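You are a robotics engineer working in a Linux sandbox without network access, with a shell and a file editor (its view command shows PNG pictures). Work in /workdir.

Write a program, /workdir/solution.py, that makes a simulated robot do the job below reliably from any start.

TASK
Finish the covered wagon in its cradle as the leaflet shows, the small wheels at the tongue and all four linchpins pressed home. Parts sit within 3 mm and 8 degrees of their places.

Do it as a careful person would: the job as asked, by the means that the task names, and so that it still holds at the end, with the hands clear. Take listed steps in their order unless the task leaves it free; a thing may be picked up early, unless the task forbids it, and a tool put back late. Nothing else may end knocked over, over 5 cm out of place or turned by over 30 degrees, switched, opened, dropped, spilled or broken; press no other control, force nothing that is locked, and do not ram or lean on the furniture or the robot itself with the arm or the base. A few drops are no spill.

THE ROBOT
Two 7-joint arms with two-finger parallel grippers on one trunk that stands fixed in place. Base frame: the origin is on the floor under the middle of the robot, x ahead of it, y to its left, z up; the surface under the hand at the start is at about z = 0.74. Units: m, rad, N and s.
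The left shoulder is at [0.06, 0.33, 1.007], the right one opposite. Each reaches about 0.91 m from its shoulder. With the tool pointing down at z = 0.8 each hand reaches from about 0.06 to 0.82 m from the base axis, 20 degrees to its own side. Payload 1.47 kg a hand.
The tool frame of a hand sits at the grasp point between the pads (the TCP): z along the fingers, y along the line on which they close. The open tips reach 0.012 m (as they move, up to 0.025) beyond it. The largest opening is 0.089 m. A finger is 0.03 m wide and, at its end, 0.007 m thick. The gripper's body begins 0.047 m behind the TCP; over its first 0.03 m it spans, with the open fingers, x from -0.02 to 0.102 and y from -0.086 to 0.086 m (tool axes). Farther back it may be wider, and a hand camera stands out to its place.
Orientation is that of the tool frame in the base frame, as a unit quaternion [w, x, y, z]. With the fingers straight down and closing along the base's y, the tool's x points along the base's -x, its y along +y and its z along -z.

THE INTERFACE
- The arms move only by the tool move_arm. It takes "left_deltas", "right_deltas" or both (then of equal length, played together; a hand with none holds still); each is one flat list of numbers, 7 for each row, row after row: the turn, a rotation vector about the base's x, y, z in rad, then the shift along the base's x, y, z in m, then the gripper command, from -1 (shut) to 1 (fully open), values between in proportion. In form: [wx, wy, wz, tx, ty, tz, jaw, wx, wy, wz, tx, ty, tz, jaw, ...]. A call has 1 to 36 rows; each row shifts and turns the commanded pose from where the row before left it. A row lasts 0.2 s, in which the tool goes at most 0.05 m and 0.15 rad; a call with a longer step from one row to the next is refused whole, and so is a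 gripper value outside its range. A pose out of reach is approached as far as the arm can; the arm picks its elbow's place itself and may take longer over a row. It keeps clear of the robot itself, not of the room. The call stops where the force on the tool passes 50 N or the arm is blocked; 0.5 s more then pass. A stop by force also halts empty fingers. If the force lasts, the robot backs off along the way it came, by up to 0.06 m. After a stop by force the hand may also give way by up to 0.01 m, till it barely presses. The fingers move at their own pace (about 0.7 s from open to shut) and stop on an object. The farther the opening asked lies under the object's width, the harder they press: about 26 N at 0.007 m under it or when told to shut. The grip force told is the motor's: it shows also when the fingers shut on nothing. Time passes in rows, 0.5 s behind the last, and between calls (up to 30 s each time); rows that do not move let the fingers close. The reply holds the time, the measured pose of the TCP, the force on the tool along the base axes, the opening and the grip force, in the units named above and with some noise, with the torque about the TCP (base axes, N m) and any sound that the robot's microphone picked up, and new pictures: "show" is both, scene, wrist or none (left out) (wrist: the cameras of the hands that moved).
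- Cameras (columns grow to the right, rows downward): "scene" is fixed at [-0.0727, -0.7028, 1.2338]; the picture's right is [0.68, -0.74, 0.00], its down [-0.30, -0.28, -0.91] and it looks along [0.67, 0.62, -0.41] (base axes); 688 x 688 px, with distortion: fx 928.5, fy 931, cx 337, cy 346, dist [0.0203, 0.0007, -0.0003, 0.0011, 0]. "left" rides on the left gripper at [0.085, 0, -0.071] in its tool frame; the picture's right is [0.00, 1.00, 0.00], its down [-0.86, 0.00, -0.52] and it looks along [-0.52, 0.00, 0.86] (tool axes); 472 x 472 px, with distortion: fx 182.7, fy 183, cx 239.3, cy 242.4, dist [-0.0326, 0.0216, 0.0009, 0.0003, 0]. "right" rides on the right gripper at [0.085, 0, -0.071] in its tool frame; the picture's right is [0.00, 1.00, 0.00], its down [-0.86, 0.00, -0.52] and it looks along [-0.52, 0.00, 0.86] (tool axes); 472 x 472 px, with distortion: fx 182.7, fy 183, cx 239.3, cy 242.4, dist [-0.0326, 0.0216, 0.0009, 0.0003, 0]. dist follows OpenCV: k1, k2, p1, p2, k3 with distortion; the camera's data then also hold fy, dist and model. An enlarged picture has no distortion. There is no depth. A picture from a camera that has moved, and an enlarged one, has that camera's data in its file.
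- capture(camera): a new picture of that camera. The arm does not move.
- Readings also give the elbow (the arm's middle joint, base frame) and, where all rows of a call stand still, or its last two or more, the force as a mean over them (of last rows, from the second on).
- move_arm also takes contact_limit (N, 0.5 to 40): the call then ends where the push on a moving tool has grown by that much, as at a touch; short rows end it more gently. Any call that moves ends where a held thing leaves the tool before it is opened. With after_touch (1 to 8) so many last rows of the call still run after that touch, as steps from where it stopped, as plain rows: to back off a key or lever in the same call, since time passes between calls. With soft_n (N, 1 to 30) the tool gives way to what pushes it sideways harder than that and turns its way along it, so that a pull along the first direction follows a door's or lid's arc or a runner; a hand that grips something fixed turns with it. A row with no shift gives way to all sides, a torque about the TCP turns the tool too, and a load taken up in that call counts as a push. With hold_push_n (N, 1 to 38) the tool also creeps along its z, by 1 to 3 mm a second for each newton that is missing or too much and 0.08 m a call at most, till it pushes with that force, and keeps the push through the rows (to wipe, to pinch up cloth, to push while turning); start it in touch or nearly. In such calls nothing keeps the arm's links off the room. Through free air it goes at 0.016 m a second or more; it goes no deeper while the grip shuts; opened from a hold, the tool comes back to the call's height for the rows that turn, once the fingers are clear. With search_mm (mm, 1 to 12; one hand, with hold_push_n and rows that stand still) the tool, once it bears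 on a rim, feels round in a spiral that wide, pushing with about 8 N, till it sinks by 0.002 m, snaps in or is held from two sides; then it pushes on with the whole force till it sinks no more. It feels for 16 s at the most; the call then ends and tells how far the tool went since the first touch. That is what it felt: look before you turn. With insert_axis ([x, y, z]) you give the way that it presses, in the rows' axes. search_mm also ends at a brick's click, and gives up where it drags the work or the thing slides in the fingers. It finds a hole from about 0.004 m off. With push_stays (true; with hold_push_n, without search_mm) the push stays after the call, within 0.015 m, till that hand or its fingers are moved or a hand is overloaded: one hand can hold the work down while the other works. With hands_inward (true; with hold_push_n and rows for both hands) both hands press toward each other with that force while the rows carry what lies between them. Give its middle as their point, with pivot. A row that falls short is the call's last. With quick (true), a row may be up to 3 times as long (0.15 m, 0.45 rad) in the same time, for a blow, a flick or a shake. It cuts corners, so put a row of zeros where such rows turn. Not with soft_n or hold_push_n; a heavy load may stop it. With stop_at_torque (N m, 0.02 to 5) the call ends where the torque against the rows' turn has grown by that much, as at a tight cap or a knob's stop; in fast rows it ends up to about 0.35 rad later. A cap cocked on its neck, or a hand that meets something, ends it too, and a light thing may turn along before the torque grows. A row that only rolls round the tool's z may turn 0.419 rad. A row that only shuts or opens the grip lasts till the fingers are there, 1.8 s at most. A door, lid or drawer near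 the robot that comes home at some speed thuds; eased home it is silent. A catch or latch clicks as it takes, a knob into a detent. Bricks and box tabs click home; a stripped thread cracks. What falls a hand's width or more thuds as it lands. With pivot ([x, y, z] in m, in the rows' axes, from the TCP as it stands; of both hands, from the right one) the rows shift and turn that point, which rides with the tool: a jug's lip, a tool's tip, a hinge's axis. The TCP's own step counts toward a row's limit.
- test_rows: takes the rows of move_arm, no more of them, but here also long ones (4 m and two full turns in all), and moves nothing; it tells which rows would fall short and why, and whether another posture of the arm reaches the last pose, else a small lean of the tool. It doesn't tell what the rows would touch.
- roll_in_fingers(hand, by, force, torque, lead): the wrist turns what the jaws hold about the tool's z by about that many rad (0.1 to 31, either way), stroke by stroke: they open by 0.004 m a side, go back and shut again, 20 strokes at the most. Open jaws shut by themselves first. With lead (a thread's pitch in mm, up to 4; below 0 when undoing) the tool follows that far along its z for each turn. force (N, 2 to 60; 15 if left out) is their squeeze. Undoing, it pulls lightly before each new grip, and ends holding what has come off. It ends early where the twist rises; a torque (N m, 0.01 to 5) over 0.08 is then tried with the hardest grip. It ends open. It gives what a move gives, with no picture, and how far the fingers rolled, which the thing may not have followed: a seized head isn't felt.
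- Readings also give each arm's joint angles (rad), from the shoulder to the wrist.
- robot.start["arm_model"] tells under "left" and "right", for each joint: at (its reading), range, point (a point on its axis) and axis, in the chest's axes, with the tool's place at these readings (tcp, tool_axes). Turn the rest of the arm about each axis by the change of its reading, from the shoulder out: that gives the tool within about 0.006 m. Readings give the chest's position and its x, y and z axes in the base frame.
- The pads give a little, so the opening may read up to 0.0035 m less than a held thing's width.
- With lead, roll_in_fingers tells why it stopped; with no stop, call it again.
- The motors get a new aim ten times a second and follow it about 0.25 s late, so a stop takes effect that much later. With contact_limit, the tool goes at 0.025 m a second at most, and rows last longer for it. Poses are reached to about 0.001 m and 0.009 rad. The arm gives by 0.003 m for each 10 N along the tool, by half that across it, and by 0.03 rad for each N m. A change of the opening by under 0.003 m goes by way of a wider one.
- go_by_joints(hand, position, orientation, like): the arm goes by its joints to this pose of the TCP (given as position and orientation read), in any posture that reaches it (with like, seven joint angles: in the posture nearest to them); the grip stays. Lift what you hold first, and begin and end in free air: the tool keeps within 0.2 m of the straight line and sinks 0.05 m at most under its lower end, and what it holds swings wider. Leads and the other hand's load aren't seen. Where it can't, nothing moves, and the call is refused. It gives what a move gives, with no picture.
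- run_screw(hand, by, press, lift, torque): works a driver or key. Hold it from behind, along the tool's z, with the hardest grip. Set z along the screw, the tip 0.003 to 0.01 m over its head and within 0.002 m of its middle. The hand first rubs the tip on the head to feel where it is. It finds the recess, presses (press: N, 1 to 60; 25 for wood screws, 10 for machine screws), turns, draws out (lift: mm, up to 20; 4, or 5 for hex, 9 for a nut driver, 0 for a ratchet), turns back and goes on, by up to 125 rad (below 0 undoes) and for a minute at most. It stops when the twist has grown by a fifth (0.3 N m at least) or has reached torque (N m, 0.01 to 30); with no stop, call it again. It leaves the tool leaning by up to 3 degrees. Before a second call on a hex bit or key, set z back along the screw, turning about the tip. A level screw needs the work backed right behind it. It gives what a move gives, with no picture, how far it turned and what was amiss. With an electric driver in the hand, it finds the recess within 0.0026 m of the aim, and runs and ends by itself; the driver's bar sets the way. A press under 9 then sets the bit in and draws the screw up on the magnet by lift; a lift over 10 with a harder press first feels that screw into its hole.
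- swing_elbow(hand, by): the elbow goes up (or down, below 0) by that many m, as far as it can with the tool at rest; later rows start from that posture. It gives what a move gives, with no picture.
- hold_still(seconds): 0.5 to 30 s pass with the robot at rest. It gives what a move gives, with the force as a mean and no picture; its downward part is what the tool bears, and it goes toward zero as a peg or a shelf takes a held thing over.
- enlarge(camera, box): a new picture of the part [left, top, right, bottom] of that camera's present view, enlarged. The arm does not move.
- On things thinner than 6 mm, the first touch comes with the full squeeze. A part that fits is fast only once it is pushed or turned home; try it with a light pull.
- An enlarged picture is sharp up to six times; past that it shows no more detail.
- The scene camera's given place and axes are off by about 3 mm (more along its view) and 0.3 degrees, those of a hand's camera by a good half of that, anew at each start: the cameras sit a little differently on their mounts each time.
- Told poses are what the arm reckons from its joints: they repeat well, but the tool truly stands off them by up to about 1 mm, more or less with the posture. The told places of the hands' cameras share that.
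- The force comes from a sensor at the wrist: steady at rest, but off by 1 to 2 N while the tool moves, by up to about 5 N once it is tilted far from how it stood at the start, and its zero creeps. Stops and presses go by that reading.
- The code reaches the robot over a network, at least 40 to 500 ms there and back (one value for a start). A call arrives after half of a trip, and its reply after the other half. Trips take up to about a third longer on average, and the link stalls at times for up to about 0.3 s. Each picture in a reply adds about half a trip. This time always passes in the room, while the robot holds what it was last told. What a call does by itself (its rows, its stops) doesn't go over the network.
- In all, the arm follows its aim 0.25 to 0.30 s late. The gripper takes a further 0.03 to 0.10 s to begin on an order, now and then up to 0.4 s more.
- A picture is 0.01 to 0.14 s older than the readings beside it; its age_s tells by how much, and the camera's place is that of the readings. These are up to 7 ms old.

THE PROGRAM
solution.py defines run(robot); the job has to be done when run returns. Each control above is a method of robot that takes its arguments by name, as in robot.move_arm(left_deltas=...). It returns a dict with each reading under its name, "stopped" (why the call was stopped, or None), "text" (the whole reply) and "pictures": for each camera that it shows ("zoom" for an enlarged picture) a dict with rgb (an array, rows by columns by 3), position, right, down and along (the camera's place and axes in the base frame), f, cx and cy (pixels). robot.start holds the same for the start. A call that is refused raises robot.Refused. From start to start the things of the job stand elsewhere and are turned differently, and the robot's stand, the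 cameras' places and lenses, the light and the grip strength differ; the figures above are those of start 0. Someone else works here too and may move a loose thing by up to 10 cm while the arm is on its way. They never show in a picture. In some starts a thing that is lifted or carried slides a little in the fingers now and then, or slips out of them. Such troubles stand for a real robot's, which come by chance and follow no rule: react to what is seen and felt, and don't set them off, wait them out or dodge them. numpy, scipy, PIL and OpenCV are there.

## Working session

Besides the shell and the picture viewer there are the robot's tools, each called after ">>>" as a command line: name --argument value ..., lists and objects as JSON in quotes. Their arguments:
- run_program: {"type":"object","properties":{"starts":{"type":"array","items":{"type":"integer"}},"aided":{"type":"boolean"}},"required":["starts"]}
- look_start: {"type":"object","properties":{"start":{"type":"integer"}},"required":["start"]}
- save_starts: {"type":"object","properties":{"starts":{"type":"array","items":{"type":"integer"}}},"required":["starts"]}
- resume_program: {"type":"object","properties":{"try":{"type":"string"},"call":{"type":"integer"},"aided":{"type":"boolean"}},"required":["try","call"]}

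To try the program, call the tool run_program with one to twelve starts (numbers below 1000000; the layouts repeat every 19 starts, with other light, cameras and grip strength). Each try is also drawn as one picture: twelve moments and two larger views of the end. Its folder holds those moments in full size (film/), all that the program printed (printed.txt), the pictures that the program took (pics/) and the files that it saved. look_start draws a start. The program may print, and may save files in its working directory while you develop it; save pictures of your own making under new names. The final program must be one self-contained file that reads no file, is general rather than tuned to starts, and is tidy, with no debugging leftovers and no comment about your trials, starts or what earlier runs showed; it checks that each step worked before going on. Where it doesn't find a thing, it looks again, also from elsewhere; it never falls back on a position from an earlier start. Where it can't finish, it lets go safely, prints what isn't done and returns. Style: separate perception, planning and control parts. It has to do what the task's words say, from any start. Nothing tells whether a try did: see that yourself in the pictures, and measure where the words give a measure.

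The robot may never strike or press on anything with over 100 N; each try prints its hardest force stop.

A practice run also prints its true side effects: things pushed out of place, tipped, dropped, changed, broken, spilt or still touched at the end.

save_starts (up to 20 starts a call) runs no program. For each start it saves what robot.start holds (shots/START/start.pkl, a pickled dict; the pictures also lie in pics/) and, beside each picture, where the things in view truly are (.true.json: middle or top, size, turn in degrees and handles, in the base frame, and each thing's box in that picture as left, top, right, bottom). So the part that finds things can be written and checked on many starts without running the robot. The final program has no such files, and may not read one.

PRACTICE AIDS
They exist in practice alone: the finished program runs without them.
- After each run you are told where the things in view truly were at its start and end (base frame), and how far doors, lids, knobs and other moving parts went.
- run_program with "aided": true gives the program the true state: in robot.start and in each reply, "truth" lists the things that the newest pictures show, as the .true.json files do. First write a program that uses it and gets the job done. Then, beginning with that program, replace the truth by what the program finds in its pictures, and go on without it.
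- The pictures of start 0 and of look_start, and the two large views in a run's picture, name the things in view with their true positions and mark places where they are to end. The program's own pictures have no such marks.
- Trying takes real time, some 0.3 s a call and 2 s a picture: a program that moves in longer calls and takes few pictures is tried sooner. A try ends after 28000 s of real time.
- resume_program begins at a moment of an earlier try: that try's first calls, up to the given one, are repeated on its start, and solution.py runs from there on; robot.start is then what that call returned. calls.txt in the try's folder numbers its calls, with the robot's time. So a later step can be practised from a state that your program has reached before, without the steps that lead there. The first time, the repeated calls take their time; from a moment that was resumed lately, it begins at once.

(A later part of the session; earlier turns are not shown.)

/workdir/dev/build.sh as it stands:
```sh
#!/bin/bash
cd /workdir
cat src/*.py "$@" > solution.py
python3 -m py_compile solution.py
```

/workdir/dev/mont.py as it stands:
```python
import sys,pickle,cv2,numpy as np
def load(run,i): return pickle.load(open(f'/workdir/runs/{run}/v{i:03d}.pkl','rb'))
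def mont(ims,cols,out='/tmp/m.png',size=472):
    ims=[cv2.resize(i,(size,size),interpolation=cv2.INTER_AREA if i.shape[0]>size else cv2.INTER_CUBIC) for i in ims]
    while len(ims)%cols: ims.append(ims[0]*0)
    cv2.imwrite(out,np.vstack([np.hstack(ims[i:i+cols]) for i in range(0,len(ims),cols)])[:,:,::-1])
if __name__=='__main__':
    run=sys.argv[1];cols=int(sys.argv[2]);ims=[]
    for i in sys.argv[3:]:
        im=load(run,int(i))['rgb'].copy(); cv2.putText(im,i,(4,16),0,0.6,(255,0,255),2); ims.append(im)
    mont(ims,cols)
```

```bash
cd /workdir; export OMP_NUM_THREADS=1 OPENBLAS_NUM_THREADS=1; dev/build.sh dev/rec.py; cat dev/t_plan.py; cat dev/off.py | head -60
```

```text
from off import *
def setup(s):
    run=RUNS[s];C=cradle(run);start=pickle.load(open(run+'/truth.pkl','rb'))['start']
    b=Bench(C);t=[t for t in truth(run) if 'leaflet' in t['name']][0];L=shift([*t['centre'][:2],TABLE])@turn(EZ*(t['yaw']+90)*DEG)@shift([-0.0965,0,0])
    b.furniture=boards(run)+[(LEAFLET,L)]
    for t in truth(run):
        if t['name'] in NAMES:
            k=NAMES[t['name']];P=tpose(t)
            if 'wheel' not in k.name and t['tilt']>45:
                P=k.resting(-EZ if t['tilt']>150 else {PIN:EY,HOOD:EX,SEAT:-EY}[k],np.array([*t['centre'][:2],0.749 if t['foot_top_z'][0]>0.745 else 0.74]),t['yaw']*DEG)
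            b.loose.append(Part(k,k.levelled(P,0.1)))
    arms={n:Arm(start,n) for n in('right','left')};links={}
    for n,sd in(('right',-1),('left',1)):
        P=looking((0.28,0.33*sd,1.32),np.pi)[None];links[n]=arms[n].links(arms[n].solve(P,arms[n].seeds(P,0))[0])[0]
    return b,arms,links
def planner(b,arms,links,part):
    r=Relief(b.cradle,b.things([part]));return Planner(b,r,{n:Space(arms[n],r,links['left' if n=='right' else 'right']) for n in arms})
def desc(T): 
    return f"lean{angle(-T[:3,2],EZ)/DEG*np.sign(T[2,0]+1e-9):.0f} cant{np.arcsin(T[2,1])/DEG:.0f} cam{np.arctan2(T[1,0],T[0,0])/DEG:.0f}"
def go(s,verbose=False,odd=None):
    b,arms,links=setup(s);o=f'{s}:'
    if odd: odd(b)
    for place in PLACES:
        t0=time.time();m=cheapest([planner(b,arms,links,p).direct(p,place) for p in b.loose if p.kind is place.kind]);tag=''
        if m is None:
            p=[p for p in b.loose if p.kind is place.kind][0];m=planner(b,arms,links,p).detour(p,place);tag='D'
            if m is None: o+=' NONE';b.loose.remove(p);continue
        if verbose:
            c,T=planner(b,arms,links,m.part).onto(m.grasp,place,m.short)[m.hand]
            k=place.kind;cc=apply(m.grasp.held[0],[g for g in k.grips if g[1]==m.grasp.widths[0]][0][2].mean(0))
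            print(place.name,m.hand,tag,round(m.cost,1),m.short,'side,depth',(np.array([cc[0],fingertip(m.grasp.widths[0])-cc[2]])*1000).round(1),'pick',desc(m.pick),'place',desc(T[0]),round(c[0],1),f'{time.time()-t0:.1f}s')
        o+=f' {tag}{m.hand[0]}{m.cost:.0f}';b.loose.remove(m.part)
        if len(place.shorts)>1 or m.short:
            q=planner(b,arms,links,None).push(place,place.shorts[-1]);o+=('s' if m.short and place.kind is PIN else '')+('!' if q is None else f'+{q.cost/2:.0f}')
            if verbose and q: print('   push',q.hand,desc(q.pick),(q.pick[:3,3]-(b.wagon@place.pose)[:3,3])*1000)
        b.mounted[place]=place.pose
    return o
if __name__=='__main__':
    if len(sys.argv)>1: go(int(sys.argv[1]),True)
    else:
        from multiprocessing import Pool
        for o in Pool(2).imap(go,list(RUNS)): print(o,flush=True)
import glob,pickle,time,sys,os
for f in sorted(glob.glob('/workdir/src/*.py')): exec(compile(open(f).read(),f,'exec'))
from mont import mont
np.set_printoptions(precision=2,suppress=True,linewidth=190)
RUNS={int(d.split('start')[1]):d for d in glob.glob('/workdir/runs/00[89]_start*')};RUNS=dict(sorted(RUNS.items()))
def raw(run,i): return pickle.load(open(f'{run}/v{i:03d}.pkl','rb'))
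def allraw(run): return [pickle.load(open(f,'rb')) for f in sorted(glob.glob(run+'/v*.pkl'))]
def truth(run): return pickle.load(open(run+'/truth.pkl','rb'))['truth']
def cradle(run):
    b=[t for t in truth(run) if t['name']=='wagon body'][0]['centre'];return shift([b[0]+0.011,b[1],TABLE])
def split(run):
    R=allraw(run);n=len(R)
    return dict(right=dict(look=R[0:2],fing=R[n-14:n-11],tiles=R[4:n-14]+R[n-11:n-9]),left=dict(look=R[2:4],fing=R[n-5:n-2],tiles=R[n-9:n-5]+R[n-2:]))
def draw(view,items,screens=(),gamma=0.7):
    im=(255*(view.rgb/255.)**gamma).astype('u1')
    for sh,T in items:
        e=Edges(sh,T,view,screens,0.001)
        m=e.matches(np.zeros(6),0.0002)[0]
        for p,k in zip(e.pixels,m): cv2.circle(im,(int(p[0]*16),int(p[1]*16)),10,(0,255,0) if k>0.3 else(255,0,255),-1,cv2.LINE_AA,4)
    return im

def mk(r,cor=np.eye(4),white=np.ones(3)): return View(r['picture'],cor,r['tool'],r['opening'],white)
def views(run):
    out={}
    for h,d in split(run).items():
        cor=camera_correction(mk(d['fing'][0]))[0];w=white_of(mk(d['look'][0]));out[h]={k:[mk(r,cor,w) for r in v] for k,v in d.items()}
    return out
NAMES={'small wagon wheel':SMALL_WHEEL,'large wagon wheel':LARGE_WHEEL,'linchpin':PIN,'water barrel':BARREL,'wagon seat':SEAT,'wagon hood':HOOD}
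def tpose(t):
    k=NAMES[t['name']];R=turn(EZ*t['yaw']*DEG)
    if 'wheel' in k.name:R=R@turn(EX*np.pi/2)
    return shift(t['centre'])@R@shift(-k.shape.middle)
def boards(run):
    return [(BOARDS[1 if 'seat' in t['name'] else -1],shift([*t['centre'][:2],TABLE])@turn(EZ*(t['yaw']+90)*DEG)) for t in truth(run) if 'board' in t['name']]
```

>>> run_program --starts '[19,31,32]'

```text
start 19: the program ran to its end; ended at 834 s after 585 calls; force stops 0; side effects: none; picture: runs/013_start19/film.png
truly, at the start (base frame, m): small wagon wheel middle [0.51, 0.147, 0.772], turned 2.0 degrees; large wagon wheel middle [0.6, 0.148, 0.777], turned -180.0 degrees; water barrel middle [0.587, 0.063, 0.754], turned -171.0 degrees; wagon seat middle [0.391, 0.085, 0.758], turned 42.0 degrees; small wagon wheel middle [0.482, -0.21, 0.772], turned -2.0 degrees; large wagon wheel middle [0.572, -0.21, 0.777], turned -180.0 degrees; water barrel middle [0.427, -0.171, 0.754], turned 66.0 degrees; wagon hood middle [0.375, -0.275, 0.77], turned 95.0 degrees; linchpin middle [0.507, 0.186, 0.762], turned -128.0 degrees; linchpin middle [0.557, 0.275, 0.755], turned -12.0 degrees; linchpin middle [0.482, -0.289, 0.762], turned 135.0 degrees; linchpin middle [0.632, -0.363, 0.753], turned 52.0 degrees; seat and wheel board middle [0.557, 0.218, 0.753], turned -89.0 degrees; wagon body middle [0.539, -0.035, 0.803], turned -90.0 degrees; wagon cradle middle [0.55, -0.035, 0.781], turned -90.0 degrees; hood and wheel board middle [0.53, -0.28, 0.753], turned -90.0 degrees
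truly, at the end (base frame, m): small wagon wheel middle [0.5, -0.075, 0.784], turned 0.0 degrees; large wagon wheel middle [0.595, 0.004, 0.789], turned 0.0 degrees; water barrel middle [0.632, -0.049, 0.822], turned -126.0 degrees; wagon seat middle [0.486, -0.035, 0.826], turned -91.0 degrees; small wagon wheel middle [0.5, 0.004, 0.784], turned 180.0 degrees; large wagon wheel middle [0.595, -0.074, 0.789], turned -1.0 degrees; water barrel middle [0.632, -0.022, 0.822], turned 35.0 degrees; wagon hood middle [0.556, -0.035, 0.851], turned 90.0 degrees; linchpin middle [0.5, 0.019, 0.791], turned 60.0 degrees; linchpin middle [0.595, 0.018, 0.795], turned -81.0 degrees; linchpin middle [0.594, -0.089, 0.795], turned 166.0 degrees; linchpin middle [0.499, -0.089, 0.79], turned -54.0 degrees

start 31: the program ran to its end; ended at 1183 s after 764 calls; force stops 0; side effects: none; picture: runs/013_start31/film.png
truly, at the start (base frame, m): small wagon wheel middle [0.532, 0.09, 0.772], turned 2.0 degrees; large wagon wheel middle [0.622, 0.09, 0.777], turned 180.0 degrees; water barrel middle [0.441, 0.222, 0.754], turned -9.0 degrees; wagon seat middle [0.721, 0.083, 0.758], turned -135.0 degrees; small wagon wheel middle [0.532, -0.26, 0.772], turned 2.0 degrees; large wagon wheel middle [0.622, -0.26, 0.777], turned 179.0 degrees; water barrel middle [0.436, -0.21, 0.754], turned 146.0 degrees; wagon hood middle [0.504, -0.469, 0.775], turned -14.0 degrees; linchpin middle [0.509, 0.194, 0.762], turned 124.0 degrees; linchpin middle [0.674, 0.21, 0.762], turned 82.0 degrees; linchpin middle [0.436, -0.287, 0.753], turned -155.0 degrees; linchpin middle [0.608, -0.318, 0.765], turned -90.0 degrees; seat and wheel board middle [0.58, 0.16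, 0.753], turned -90.0 degrees; wagon body middle [0.589, -0.085, 0.803], turned -90.0 degrees; wagon cradle middle [0.6, -0.085, 0.781], turned -90.0 degrees
truly, at the end (base frame, m): small wagon wheel middle [0.549, -0.126, 0.784], turned 180.0 degrees; large wagon wheel middle [0.644, -0.046, 0.789], turned 180.0 degrees; water barrel middle [0.681, -0.1, 0.822], turned -67.0 degrees; wagon seat middle [0.536, -0.085, 0.826], turned -90.0 degrees; small wagon wheel middle [0.55, -0.046, 0.784], turned 0.0 degrees; large wagon wheel middle [0.644, -0.124, 0.789], turned 180.0 degrees; water barrel middle [0.681, -0.071, 0.822], turned 104.0 degrees; wagon hood middle [0.606, -0.085, 0.851], turned 90.0 degrees; linchpin middle [0.645, -0.139, 0.795], turned 168.0 degrees; linchpin middle [0.55, -0.032, 0.79], turned -143.0 degrees; linchpin middle [0.55, -0.139, 0.79], turned 173.0 degrees; linchpin middle [0.645, -0.032, 0.795], turned 60.0 degrees
truly, parts that move: mitre lock knob turns from 0 (shut) to 120 (open) degrees: -0 at the start, -0 to -0 on the way, -0 at the end; mitre gauge head turns from 0 (shut) to 60 (open) degrees: -0 at the start, -0 to -0 on the way, -0 at the end
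left front wheel: the small wheel does not go on

start 32: the program ran to its end; ended at 962 s after 695 calls; force stops 0; side effects: none; picture: runs/013_start32/film.png
truly, at the start (base frame, m): small wagon wheel middle [0.432, 0.09, 0.772], turned 2.0 degrees; large wagon wheel middle [0.522, 0.09, 0.777], turned 179.0 degrees; water barrel middle [0.55, 0.183, 0.763], turned 179.0 degrees; wagon seat middle [0.455, 0.305, 0.758], turned -107.0 degrees; small wagon wheel middle [0.432, -0.26, 0.772], turned 6.0 degrees; large wagon wheel middle [0.522, -0.26, 0.777], turned 178.0 degrees; water barrel middle [0.321, -0.106, 0.754], turned -63.0 degrees; wagon hood middle [0.485, -0.42, 0.779], turned 77.0 degrees; linchpin middle [0.443, 0.124, 0.762], turned 39.0 degrees; linchpin middle [0.5, 0.125, 0.762], turned 179.0 degrees; linchpin middle [0.444, -0.337, 0.762], turned 69.0 degrees; linchpin middle [0.59, -0.396, 0.753], turned 9.0 degrees; wagon body middle [0.489, -0.085, 0.803], turned -90.0 degrees; wagon cradle middle [0.5, -0.085, 0.781], turned -90.0 degrees; seat and wheel board middle [0.48, 0.16, 0.753], turned -90.0 degrees; hood and wheel board middle [0.48, -0.33, 0.753], turned -90.0 degrees
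truly, at the end (base frame, m): small wagon wheel middle [0.45, -0.125, 0.784], turned 180.0 degrees; large wagon wheel middle [0.545, -0.125, 0.789], turned 180.0 degrees; water barrel middle [0.583, -0.071, 0.822], turned -104.0 degrees; wagon seat middle [0.437, -0.085, 0.826], turned -91.0 degrees; small wagon wheel middle [0.45, -0.045, 0.784], turned 180.0 degrees; large wagon wheel middle [0.545, -0.045, 0.789], turned 180.0 degrees; water barrel middle [0.582, -0.1, 0.822], turned -19.0 degrees; wagon hood middle [0.507, -0.085, 0.851], turned 90.0 degrees; linchpin middle [0.545, -0.139, 0.795], turned 39.0 degrees; linchpin middle [0.546, -0.032, 0.795], turned 169.0 degrees; linchpin middle [0.451, -0.031, 0.79], turned -97.0 degrees; linchpin middle [0.45, -0.138, 0.79], turned -104.0 degrees
truly, parts that move: mitre lock knob turns from 0 (shut) to 120 (open) degrees: -0 at the start, -0 to -0 on the way, -0 at the end; mitre gauge head turns from 0 (shut) to 60 (open) degrees: -0 at the start, -0 to -0 on the way, -0 at the end
right rear linchpin: the robot refused: it found no way there; nothing moved
```

```bash
cd /workdir/runs; cut -c1-260 013_start31/log.txt | grep -v "^  body"
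```

```text
calib 0 s0.79 [ 1.0 -0.1  0.2][0.0 0.0 0.1]
calib 2 s0.84 [-0.7  0.0 -1.7][-0.0  0.0  0.0]
cradle [600.7 -85.5 740.0]
PARTS 4 19 se[121 168  18]t0 ba[-165 -124   14]t180 ho[ -97 -383   36]t7 li[   7 -232   27]t0 li[-92 280  23]t0 ba[-160  308   14]t0 la[  20 -174   37]t90 sm[-69 175  30]t90 la[ 21 175  35]t90 li[-165 -202   14]t0 li[ 73 295  23]t0 sm[ -69 -174   33]t90
left front wheel [call 42, 112s] right c0.7 short14 lean0 cant0 cam90 held [ 4.0  0.0 16.7] at [-68.9 175.3  30.3]
  again [20, 21] m0.67 [-0.2 -0.3  1.6][  -0.0    0.0 -179.5] low8.9 tw1
  held 22 s0.39 L505 [ 0.3 -0.1 -0.8][-0.1 -0.3 -0.1]
  held 24 s0.29 L444 [ 0.0  0.0 -0.0][ 0.0 -0.1 -0.0]
 19.8:-0.2/0.1a0.2 18.3:-0.2/0.1a0.3 17.7:0.7/0.2a0.3 17.3:2.1/0.8a0.6 17.2:4.3/1.1a0.5 False lean1 cant-0 cam90 off [ -0.3 -17.2   0.3]
 19.8:-0.5/0.4a0.2 18.6:-0.3/0.1a0.2 17.7:-0.1/0.1a0.6 17.1:1.8/1.3a0.5 17.0:3.8/1.1a0.5 False lean1 cant-0 cam90 off [  0.0 -17.0   0.3]
 19.4:0.1/0.3a0.3 18.6:0.1/0.2a0.5 17.7:0.3/0.3a0.6 16.9:1.9/0.2a0.5 16.8:3.1/0.8a0.4 False lean1 cant-0 cam90 off [  0.2 -16.8   0.2]
 19.5:-0.0/0.2a0.5 18.6:0.1/0.4a0.6 17.4:0.0/0.5a0.6 16.9:0.8/0.4a0.6 16.8:3.5/0.2a0.7 False lean1 cant-0 cam90 off [ -0.1 -16.8  -0.3]
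 19.4:0.1/0.1a0.3 18.7:-0.0/0.2a0.7 17.5:0.7/0.2a0.4 16.9:0.9/0.6a0.6 16.8:3.9/1.5a0.6 False lean1 cant-0 cam90 off [  0.2 -16.8  -0.3]
 19.5:0.1/0.1a0.4 18.5:0.2/0.1a0.3 17.5:0.1/0.5a0.4 16.8:0.8/0.1a0.1 16.7:2.9/0.6a0.7 False lean1 cant-0 cam90 off [  0.6 -16.7  -0.2]
 19.9:-0.5/0.5a0.3 19.0:-0.4/0.2a0.3 17.5:-0.4/0.1a0.0 17.1:0.5/0.5a0.3 16.9:3.2/1.2a0.3 False lean1 cant-0 cam90 off [  0.3 -16.9  -0.1]
 19.7:0.1/0.5a0.3 19.0:0.1/0.3a0.2 17.7:0.3/0.1a0.4 16.8:1.7/0.8a0.2 16.7:3.8/1.2a0.5 False lean1 cant-0 cam90 off [ -0.2 -16.7  -0.2]
 19.8:-0.0/0.1a0.3 18.8:-0.3/0.2a0.0 17.4:-0.1/0.2a0.4 17.0:0.9/0.2a0.3 17.0:2.4/0.8a0.5 16.9:3.5/0.8a0.4 False lean1 cant-0 cam90 off [  0.4 -16.9  -0.0]
 19.9:0.2/0.5a0.2 19.0:0.5/0.3a0.3 17.3:0.4/0.2a0.1 16.8:0.7/0.4a0.4 16.8:3.5/0.2a0.3 False lean1 cant-0 cam90 off [  0.4 -16.8  -0.1]
 20.5:0.3/0.3a0.4 18.9:0.4/0.2a0.3 17.8:0.3/0.1a0.5 16.8:2.3/0.8a0.3 16.8:3.1/0.8a0.7 False lean1 cant-0 cam90 off [  0.5 -16.8  -0.6]
!! left front wheel: the small wheel does not go on
PARTS 30 45 se[122 167  18]t0 li[-91 277  23]t0 ho[ -96 -385   39]t0 ba[-164 -126   14]t180 ba[-159  306   14]t0 li[   8 -233   28]t0 li[-164 -203   14]t0 sm[-67 174  31]t90 li[ 74 294  23]t0 sm[ -68 -175   32]t90 la[ 23 174  36]t90 la[  22 -175   37]t90
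left front wheel [call 206, 460s] left c0.7 short14 lean7 cant0 cam89 held [-7.0  0.0 14.2] at [-67.0 173.9  30.7]
  again [46, 47] m0.68 [-0.1  0.6  1.7][ 0.0 -0.0  0.5] low9.6 tw0
  held 48 s0.50 L498 [-0.1  0.1  0.2][ 0.0  0.2 -0.1]
  held 50 s0.55 L498 [-0.0  0.0  0.0][ 0.0  0.2 -0.0]
 19.7:0.0/0.1a0.2 18.4:-0.1/0.2a0.4 17.3:0.1/0.2a0.5 16.5:0.1/0.1a0.1 15.4:0.1/0.1a0.4 13.3:0.1/0.4 10.2:0.1/0.3 6.4:0.1/0.2 3.4:0.1/0.1 0.1:0.4/0.2 True lean7 cant-0 cam-91 off [ 0.1 -0.1  0.3]
  mounted left front wheel 52 s0.46 p0.66 L374 [ -0.4 -14.4  -0.2][ 0.1  0.1 -0.3]
 14.1:-0.0/0.4 9.5:0.4/0.2 5.0:0.3/0.3 1.3:0.5/0.3 0.5:0.2/0.1 -0.8:-0.1/0.4 -1.5:0.7/0.1 -1.7:3.8/0.8  body [53] s0.62 L568 [-1.5  0.7  0.6][ 0.1 -0.5 -0.8] #261
  mounted left front wheel 53 s0.43 p0.47 L170 [-0.3  0.3 -0.1][ 0.8 -0.0  0.2]
left rear wheel [call 261, 578s] right c0.2 short14 lean0 cant0 cam90 held [-4.0  0.0 15.1] at [  21.4 -175.0   37.2]
  again [54, 55] m0.73 [ 0.5 -0.5 -0.0][ 0.0 -0.0  0.1] low9.3 tw0
  held 56 s0.47 L610 [ 0.3 -0.0 -0.0][ 0.0  0.1 -0.0]
  held 58 s0.45 L611 [-0.0 -0.0 -0.0][ 0.0 -0.1  0.1]
 21.1:0.2/0.4a1.3 19.6:0.0/0.5a0.5 18.6:0.0/0.5a0.4 17.9:1.1/0.8a0.4 16.1:0.2/1.0a0.3 14.8:-0.2/0.7a0.2 13.8:-0.0/0.6 10.5:0.0/0.4 7.0:-0.5/0.1 3.5:-0.0/0.5 -0.1:-0.1/0.6 True lean-0 cant0 cam-91 off [0.3 0.1 0.4]
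  mounted left rear wheel 60 s0.52 p0.66 L395 [ -0.3 -13.1  -0.4][ 0.6  0.2 -0.4]
 11.9:0.3/0.1 8.3:0.5/0.1 4.0:0.5/0.5 2.8:0.3/0.1 1.8:0.4/0.6 0.5:0.1/0.4 -0.2:-0.2/0.2 -1.5:0.8/0.3 -2.3:3.1/1.0  body [61] s0.46 L574 [-1.5  0.9  0.3][-0.0  0.0  0.2] #313
  mounted left rear wheel 61 s0.51 p0.53 L321 [-0.1 -0.0 -0.4][ 0.3  0.2 -0.1]
left front linchpin [call 313, 693s] right c2.7 short0 lean-7 cant0 cam-60 held [-9.5  0.0 26.1] at [-163.6 -203.1   13.5]
  again [62, 63] m0.83 [0.0 1.3 0.4][-0.0 -0.0  0.2] low0.4 tw0
  held 64 s0.46 L70 [0.0 0.1 0.2][-1.0 -0.0  0.1]
  held 66 s0.40 L70 [0.0 0.0 0.1][-0.0  0.2  0.0]
 16.3:0.2/0.1a0.3 15.0:0.2/0.3a0.7 14.0:0.1/0.1a0.3 12.0:0.5/0.5a0.3 11.2:0.3/0.4a0.5 10.5:0.6/0.5 9.6:1.0/0.3 8.0:1.9/0.5 5.5:1.9/0.5 5.0:3.6/0.7 3.4:5.5/1.7 2.5:7.3/1.6 0.0:5.7/1.5 -1.5:5.9/0.6SNAP -1.8:6.4/0.8 -2.1:7.8/1.1 True lean-8 cant-2 cam-90 off [ 0.
  mounted left front linchpin 68 s0.70 p0.97 L49 [-0.1 -0.1  0.1][ 0.4 -0.2 -0.1]
left rear linchpin [call 353, 782s] right c3.0 short0 lean7 cant-0 cam45 held [ 9.5  0.0 26.1] at [-91.5 273.6  22.5]
  again [69, 70] m0.88 [-1.1  0.7 -0.7][-0.0  0.0  1.1] low8.3 tw1
  held 71 s0.44 L57 [0.1 0.0 0.0][-0.7  0.3 -0.1]
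  held 73 s0.39 L57 [0.0 0.0 0.0][-0.2  0.3 -0.0]
 15.6:-0.1/0.7a0.4 14.9:-0.1/0.4a0.8 13.6:-0.6/0.3a0.3 12.9:0.1/1.2a0.7 12.6:1.2/2.5a0.9 10.9:1.5/1.0a0.6 9.2:1.2/0.6 7.3:1.3/0.2 5.8:2.8/0.4 5.3:4.3/1.2 4.1:5.7/2.2 1.9:5.0/0.8 -0.2:5.7/1.2SNAP -0.5:8.2/2.3 -0.7:9.9/3.2 -1.0:10.3/1.5 -1.4:12.5/3.1 -1.5:12.3/1
  mounted left rear linchpin 75 s0.61 p0.71 L40 [-0.1 -0.1  0.1][-0.3 -0.8 -0.0]
right front wheel [call 398, 881s] right c0.4 short14 lean0 cant-0 cam-90 held [-7.0  0.0 16.7] at [ -68.0 -175.4   32.1]
  again [76, 77] m0.74 [ 0.3  0.8 -0.7][0.0 0.0 0.2] low8.5 tw0
  held 78 s0.51 L522 [ 1.0 -0.0 -7.4][ 0.1  0.1 -0.2]
  held 80 s0.46 L520 [ 0.0 -0.0  0.0][0.1 0.0 0.0]
 19.3:0.3/0.3a0.4 18.4:0.2/0.1a0.6 17.5:0.4/0.2a0.4 16.3:0.6/0.1a0.7 15.4:0.4/0.1a0.4 14.2:0.1/0.1 13.0:0.0/0.7 9.2:0.3/0.4 5.8:0.4/0.8 2.2:0.5/0.4 -0.2:0.5/0.1 True lean-1 cant1 cam91 off [ 0.1 -0.2 -0.1]
  mounted right front wheel 82 s0.41 p0.72 L371 [-0.2 13.2 -0.2][-0.3 -0.0  1.0]
 12.5:0.1/0.3 8.1:0.0/0.1 4.2:0.0/0.4 -0.4:0.3/0.3 -1.1:0.1/0.2 -2.0:0.7/0.3 -2.2:2.4/0.4 -2.4:3.7/0.6  body [83] s0.66 L563 [-0.6  0.8  0.6][-0.1 -0.5  0.9] #454
  mounted right front wheel 83 s0.37 p0.54 L170 [ 0.1 -0.1 -0.1][-0.7 -0.1 -1.1]
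right rear wheel [call 454, 999s] right c1.2 short14 lean7 cant-0 cam90 held [-7.0  0.0  8.6] at [ 21.7 174.2  35.9]
  again [84, 85] m0.67 [-0.6  0.1  0.6][ 0.0 -0.0  0.0] low8.6 tw0
  held 86 s0.46 L604 [ 0.8 -0.0 -0.6][-0.0  0.1 -0.3]
  held 88 s0.45 L603 [ 0.2 -0.0 -0.1][0.0 0.1 0.1]
 21.5:-0.1/0.2a0.9 21.0:-0.1/0.4a1.1 20.0:0.1/0.2a0.4 18.8:0.0/0.4a0.4 18.0:0.0/0.6a0.4 16.5:-0.3/1.0a0.6 15.1:0.3/1.2a0.4 13.9:0.2/0.6 10.3:0.0/0.5 7.2:0.1/0.1 3.5:-0.1/0.3 -0.2:0.1/0.9 True lean7 cant-0 cam91 off [ 0.3 -0.2  0.3]
  mounted right rear wheel 90 s0.52 p0.69 L396 [-0.3 13.0 -0.4][-0.6  0.1  0.2]
 12.4:0.2/0.3 8.2:0.1/0.2 4.6:0.1/0.3 0.3:0.1/0.0 -0.6:0.1/0.1 -1.5:1.7/0.7 -1.7:2.5/1.0 -2.2:4.6/0.9  body [91] s0.59 L731 [-1.0 -0.2  0.0][-0.0  0.0  0.3] #507
  mounted right rear wheel 91 s0.48 p0.58 L306 [-0.3 -0.4 -0.3][-1.3 -0.0  0.1]
right front linchpin [call 507, 1110s] left c3.0 short0 lean0 cant-0 cam-60 held [-12.0   0.0  28.1] at [ 74.0 295.0  22.5]
  again [92, 93] m0.85 [-0.0  0.5 -0.1][-0.0  0.0  0.6] low8.9 tw1
  held 94 s0.47 L66 [-0.4 -0.1 -0.1][ 0.8 -0.1  0.0]
  held 96 s0.41 L66 [-0.0  0.0 -0.0][ 0.3  0.2 -0.0]
 15.2:-0.1/0.1a0.6 14.5:0.0/0.3a0.2 14.2:-0.2/0.1a0.8 12.4:0.0/0.1a0.5 11.5:0.1/0.1a0.3 10.8:0.8/0.2 9.9:1.6/0.5 8.1:1.8/0.2 5.6:1.7/0.9 4.9:2.9/0.2 3.8:4.4/1.2 2.8:6.2/1.7 2.1:7.0/1.2 -1.5:5.7/0.6SNAP -1.7:6.6/1.1 -1.7:6.4/1.0 -1.8:6.5/1.1 True lean-2 cant2 c
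  mounted right front linchpin 98 s0.69 p0.96 L48 [-0.1  0.1 -0.0][0.2 0.4 0.1]
right rear linchpin [call 551, 1215s] right c3.9 short0 lean7 cant-0 cam-61 held [-13.0   0.0  28.1] at [   7.1 -228.7   27.6]
  again [99, 100] m0.70 [-0.1  0.5 -2.7][0.0 0.0 0.6] low11.4 tw1
  held 101 s0.50 L62 [-0.2  0.1 -0.2][-0.8  0.5 -0.1]
  held 103 s0.45 L62 [ 0.0 -0.0 -0.1][-0.6  0.2 -0.0]
 16.2:0.3/0.2a0.4 15.1:0.6/0.1a0.7 13.9:0.6/0.3a0.5 12.8:0.4/0.2a0.3 11.4:0.3/0.2a0.7 10.6:0.4/0.5 9.7:0.9/0.4 7.8:2.1/1.6 5.6:2.3/0.4 4.6:3.1/0.5 3.4:4.1/0.9 2.4:5.5/1.7 1.7:7.2/2.3 -0.7:6.1/1.2 -2.6:7.0/0.5SNAP True lean4 cant-1 cam90 off [ 0.0 -0.8 -2.5]
  mounted right rear linchpin 105 s0.80 p0.92 L47 [ 0.0  0.2 -0.0][-0.5  0.2  0.0]
left barrel [call 593, 1327s] right c0.7 short0 lean8 cant-0 cam74 held [-0.5  0.0 15.9] at [-158.9  310.6   14.0]
  again [106, 107] m0.45 [-0.3 -0.2  0.6][-0.0 -0.0  0.7] low0.6 tw1
  held 108 s0.47 L235 [ 0.2 -0.0  0.1][-0.1 -0.1 -0.0]
  held 110 s0.44 L235 [ 0.1  0.0 -0.1][ 0.0  0.0 -0.0]
 8.9:0.3/0.3a0.5 7.2:0.2/0.5a0.5 6.5:0.3/0.5a0.7 5.6:0.2/0.3a0.6 4.4:0.4/0.4 3.2:0.4/0.4 1.2:0.1/0.2 -0.9:0.3/0.1 True lean7 cant2 cam15 off [-0.2 -0.5 -0.8]
  mounted left barrel 112 s0.41 p0.50 L225 [-0.4 -0.1  0.0][-0.3  0.2 -0.0]
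right barrel [call 626, 1398s] left c9.3 short0 PERCH lean-22 cant-0 cam163 held [-5.5  0.0 22.1] at [-163.7 -125.5   14.0]
  again [113, 114] m0.74 [0.7 0.4 0.3][ 0.0 -0.0  0.7] low0.3 tw1
  held 115 s0.52 L240 [ 0.1  0.1 -0.2][-0.1 -0.1  0.0]
right barrel [call 647, 1452s] left c5.9 short4 lean30 cant-0 cam-135 held [-0.5  0.0 22.4] at [-150.3   99.2   11.4]
  again [116, 117] m0.81 [0.5 0.2 0.3][-2.2  2.2 -0.4] low-0.1 tw3
  held 118 s0.41 L197 [ 0.1  0.0 -0.2][-0.1  0.0  0.1]
  held 120 s0.41 L197 [ 0.1  0.0 -0.1][-0.1 -0.1  0.0]
 5.9:-0.0/0.1a0.3 3.8:-0.1/0.2a0.2 3.0:0.1/0.2a0.3 1.9:0.1/0.2a0.3 1.0:-0.1/0.4 -0.1:0.3/0.3 True lean-60 cant-0 cam90 off [ 0.2  0.2 -0.1]
  mounted right barrel 122 s0.50 p0.70 L216 [-0.5  0.3  0.2][-0.1 -0.3 -0.4]
seat [call 683, 1528s] left c0.3 short0 lean15 cant-0 cam-45 held [-0.3  0.0 13.5] at [121.6 168.6  18.0]
  again [123, 124] m0.77 [-0.8  0.6 -0.9][-0.0  0.0  0.2] low-0.9 tw0
  held 125 s0.63 L428 [-0.3  0.0 -0.2][0.1 0.6 0.0]
  held 127 s0.62 L428 [ 0.1  0.0 -0.0][-0.0  0.1  0.0]
 9.6:0.0/0.4a0.6 8.6:0.0/0.3a0.5 7.6:0.0/0.2a0.5 5.4:0.1/0.2a0.6 4.4:0.3/0.1 3.5:0.1/0.1 1.2:0.1/0.3 0.2:0.1/0.4 True lean14 cant0 cam0 off [-0.4 -0.1  0.2]
  mounted seat 129 s0.63 p0.77 L375 [-0.7  0.1 -1.2][0.2 0.2 0.2]
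hood [call 717, 1597s] right c0.9 short0 lean0 cant0 cam-104 held [0.0 0.0 3.9] at [ -96.0 -383.4   39.0]
  again [130, 131] m0.82 [-0.1  0.8 -4.8][6.4 0.6 0.0] low-0.7 tw6
  held 132 s0.31 L931 [ 0.1  0.1 -0.8][ 0.3 -0.4 -0.3]
  held 134 s0.32 L930 [ 0.0 -0.0 -0.0][0.1 0.0 0.0]
 11.7:0.1/0.3a0.5 9.9:0.1/0.2a0.7 8.7:0.5/0.2a0.4 7.7:0.3/0.2a0.6 6.0:0.2/0.1a0.5 4.7:-0.1/0.0 3.4:0.2/0.4 1.1:0.1/1.2 0.1:1.2/0.7 True lean1 cant0 cam-0 off [ 0.0 -0.1  0.1]
  mounted hood 136 s0.48 p0.93 L941 [-0.1 -0.1 -0.2][ 0.3 -0.2 -0.0]
  mounted left front wheel 137 s0.43 p0.66 L735 [-0.0 -2.4 -1.0][-0.0 -0.3 -0.1]
  mounted left rear wheel 137 s0.48 p0.74 L963 [-0.3 -0.8 -1.4][ 0.2  0.3 -0.1]
  mounted left front linchpin 137 s0.49 p0.95 L106 [-0.1  0.3 -1.1][-1.0 -0.1 -0.0]
  mounted left rear linchpin 137 s0.57 p0.98 L87 [ 0.1  0.4 -1.6][-1.2 -0.2 -0.0]
  mounted right front wheel 137 s0.36 p0.66 L739 [-0.1  0.9 -1.0][-0.0  0.3  0.1]
  mounted right rear wheel 137 s0.40 p0.69 L969 [-0.6  1.7 -0.8][-0.1 -0.5 -0.0]
  mounted right front linchpin 137 s0.49 p0.92 L113 [-0.2 -0.4 -0.8][ 1.0 -0.6  0.1]
  mounted right rear linchpin 137 s0.60 p0.95 L85 [-0.2 -0.3 -1.6][ 0.9 -0.6  0.1]
  mounted left barrel 137 s0.43 p0.77 L639 [-0.6 -0.1 -0.9][ 0.3 -0.1  0.1]
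  mounted right barrel 137 s0.39 p0.74 L643 [-0.6 -0.3 -1.1][-0.7 -0.2  0.3]
  mounted seat 137 s0.42 p0.93 L911 [-0.4 -0.1 -0.7][-0.0  0.2  0.7]
  mounted hood 137 s0.37 p0.86 L3035 [-0.1  0.2 -0.5][-0.9  0.2  0.2]
END 764 1706 cpu 126 {'go_by_joints': [81.0, 311.0, 333.0], 'move_arm': [542.0, 1062.0, 849.0], 'enlarge': [141.0, 197.0, 0.0]}
```

View /workdir/runs/013_start31/film.png

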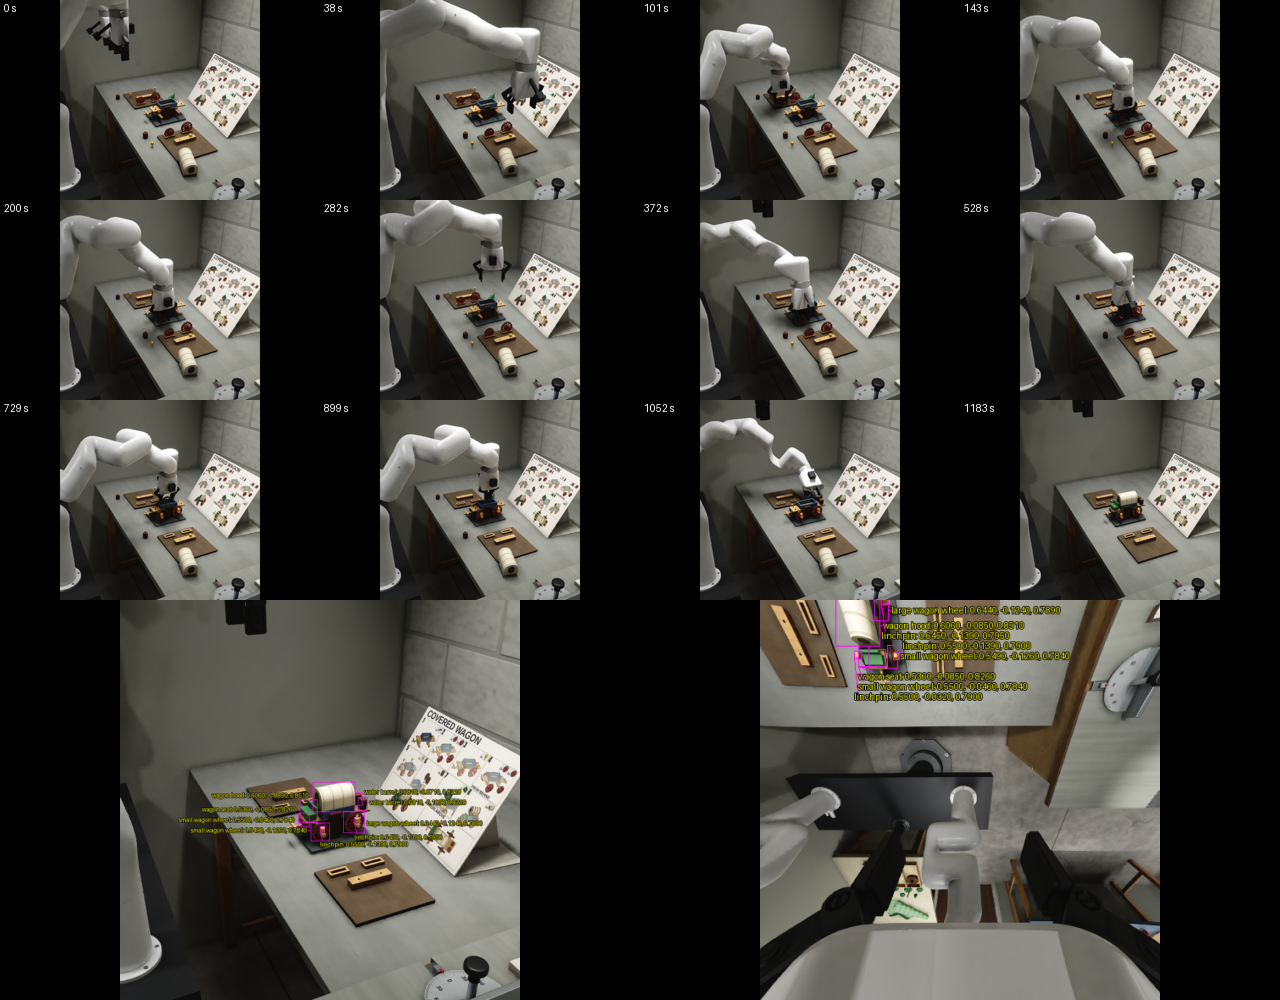

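```bash
cd /workdir/dev; cat ro.py; cat show.py; cut -c1-200 ../runs/013_start31/log.txt | sed -n 5,12p
```

```text
"""helpers on recorded runs (rec.py)"""
import sys,pickle,cv2,numpy as np,glob
src=''.join(open(f).read() for f in sorted(glob.glob('/workdir/src/*.py')))
exec(compile(src,'sol','exec'))
from mont import mont
np.set_printoptions(precision=2, suppress=True, linewidth=200)
def rawv(run,n): return pickle.load(open(f'/workdir/runs/{run}/v{n:03d}.pkl','rb'))
def V(run,n):
    r=rawv(run,n)
    if 'mount' not in r:
        k=0 if (r['offset'][0,3]<0 or n==0) else 2
        c=rawv(run,k); r['mount']=inverse(c['tool'])@camera_pose(c['picture'])@rawv(run,k+1)['offset']
    v=View(r['picture'],r['tool'],r['mount'],r['opening'],r['white']); v.raw=r['picture']['rgb']; v.number=n; return v
def cases(run): return pickle.load(open(f'/workdir/runs/{run}/cases.pkl','rb'))
def B(s):
    b=Bench(s['wagon']); b.furniture=[([LEAFLET,BOARDS[-1],BOARDS[1]][i],p) for i,p in s['furniture']]
    b.loose=[Part(KINDS[i],p) for i,p in s['loose']]; b.mounted={PLACES[i]:p for i,p in s['mounted'].items()}; return b
def over(v,items,size=None,gain=1.0,screens=()):
    im=np.clip(v.raw.astype(float)*gain,0,255).astype(np.uint8).copy(); k=1
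    if size: k=size/len(im); im=cv2.resize(im,(size,size),interpolation=cv2.INTER_CUBIC)
    for shape,pose,col in items:
        e=Edges(shape,pose,v,screens,0)
        for p in e.pixels: cv2.circle(im,tuple(np.round(((p+0.5)*k-0.5)*16).astype(int)),14,col,-1,cv2.LINE_AA,4)
    cv2.putText(im,str(v.number),(4,22),0,0.8,(255,0,255),2)
    return im
def d6(a,b,c=np.zeros(3),R=np.eye(3)):
    return str(R.T @ (apply(a, c) - apply(b, c)) * 1000) + str(R.T @ rotation_between(b, a) / DEG)
import sys,pickle,cv2,numpy as np
from mont import mont
run=sys.argv[1];cols=int(sys.argv[2]);size=int(sys.argv[3]);ims=[]
for i in sys.argv[4:]:
    im=pickle.load(open(f'/workdir/runs/{run}/v{int(i):03d}.pkl','rb'))['picture']['rgb'].copy(); cv2.putText(im,i,(4,22),0,0.8,(255,0,255),2); ims.append(im)
mont(ims,cols,size=size)
left front wheel [call 42, 112s] right c0.7 short14 lean0 cant0 cam90 held [ 4.0  0.0 16.7] at [-68.9 175.3  30.3]
  again [20, 21] m0.67 [-0.2 -0.3  1.6][  -0.0    0.0 -179.5] low8.9 tw1
  held 22 s0.39 L505 [ 0.3 -0.1 -0.8][-0.1 -0.3 -0.1]
  body [23] s0.59 L509 [-1.3  0.3  0.2][ 0.3 -0.4  0.2] #61
  held 24 s0.29 L444 [ 0.0  0.0 -0.0][ 0.0 -0.1 -0.0]
  body [23, 25] s0.54 L983 [-1.2  0.2 -0.4][0.3 0.1 0.1] #64
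 19.8:-0.2/0.1a0.2 18.3:-0.2/0.1a0.3 17.7:0.7/0.2a0.3 17.3:2.1/0.8a0.6 17.2:4.3/1.1a0.5 False lean1 cant-0 cam90 off [ -0.3 -17.2   0.3]
 19.8:-0.5/0.4a0.2 18.6:-0.3/0.1a0.2 17.7:-0.1/0.1a0.6 17.1:1.8/1.3a0.5 17.0:3.8/1.1a0.5 False lean1 cant-0 cam90 off [  0.0 -17.0   0.3]
```

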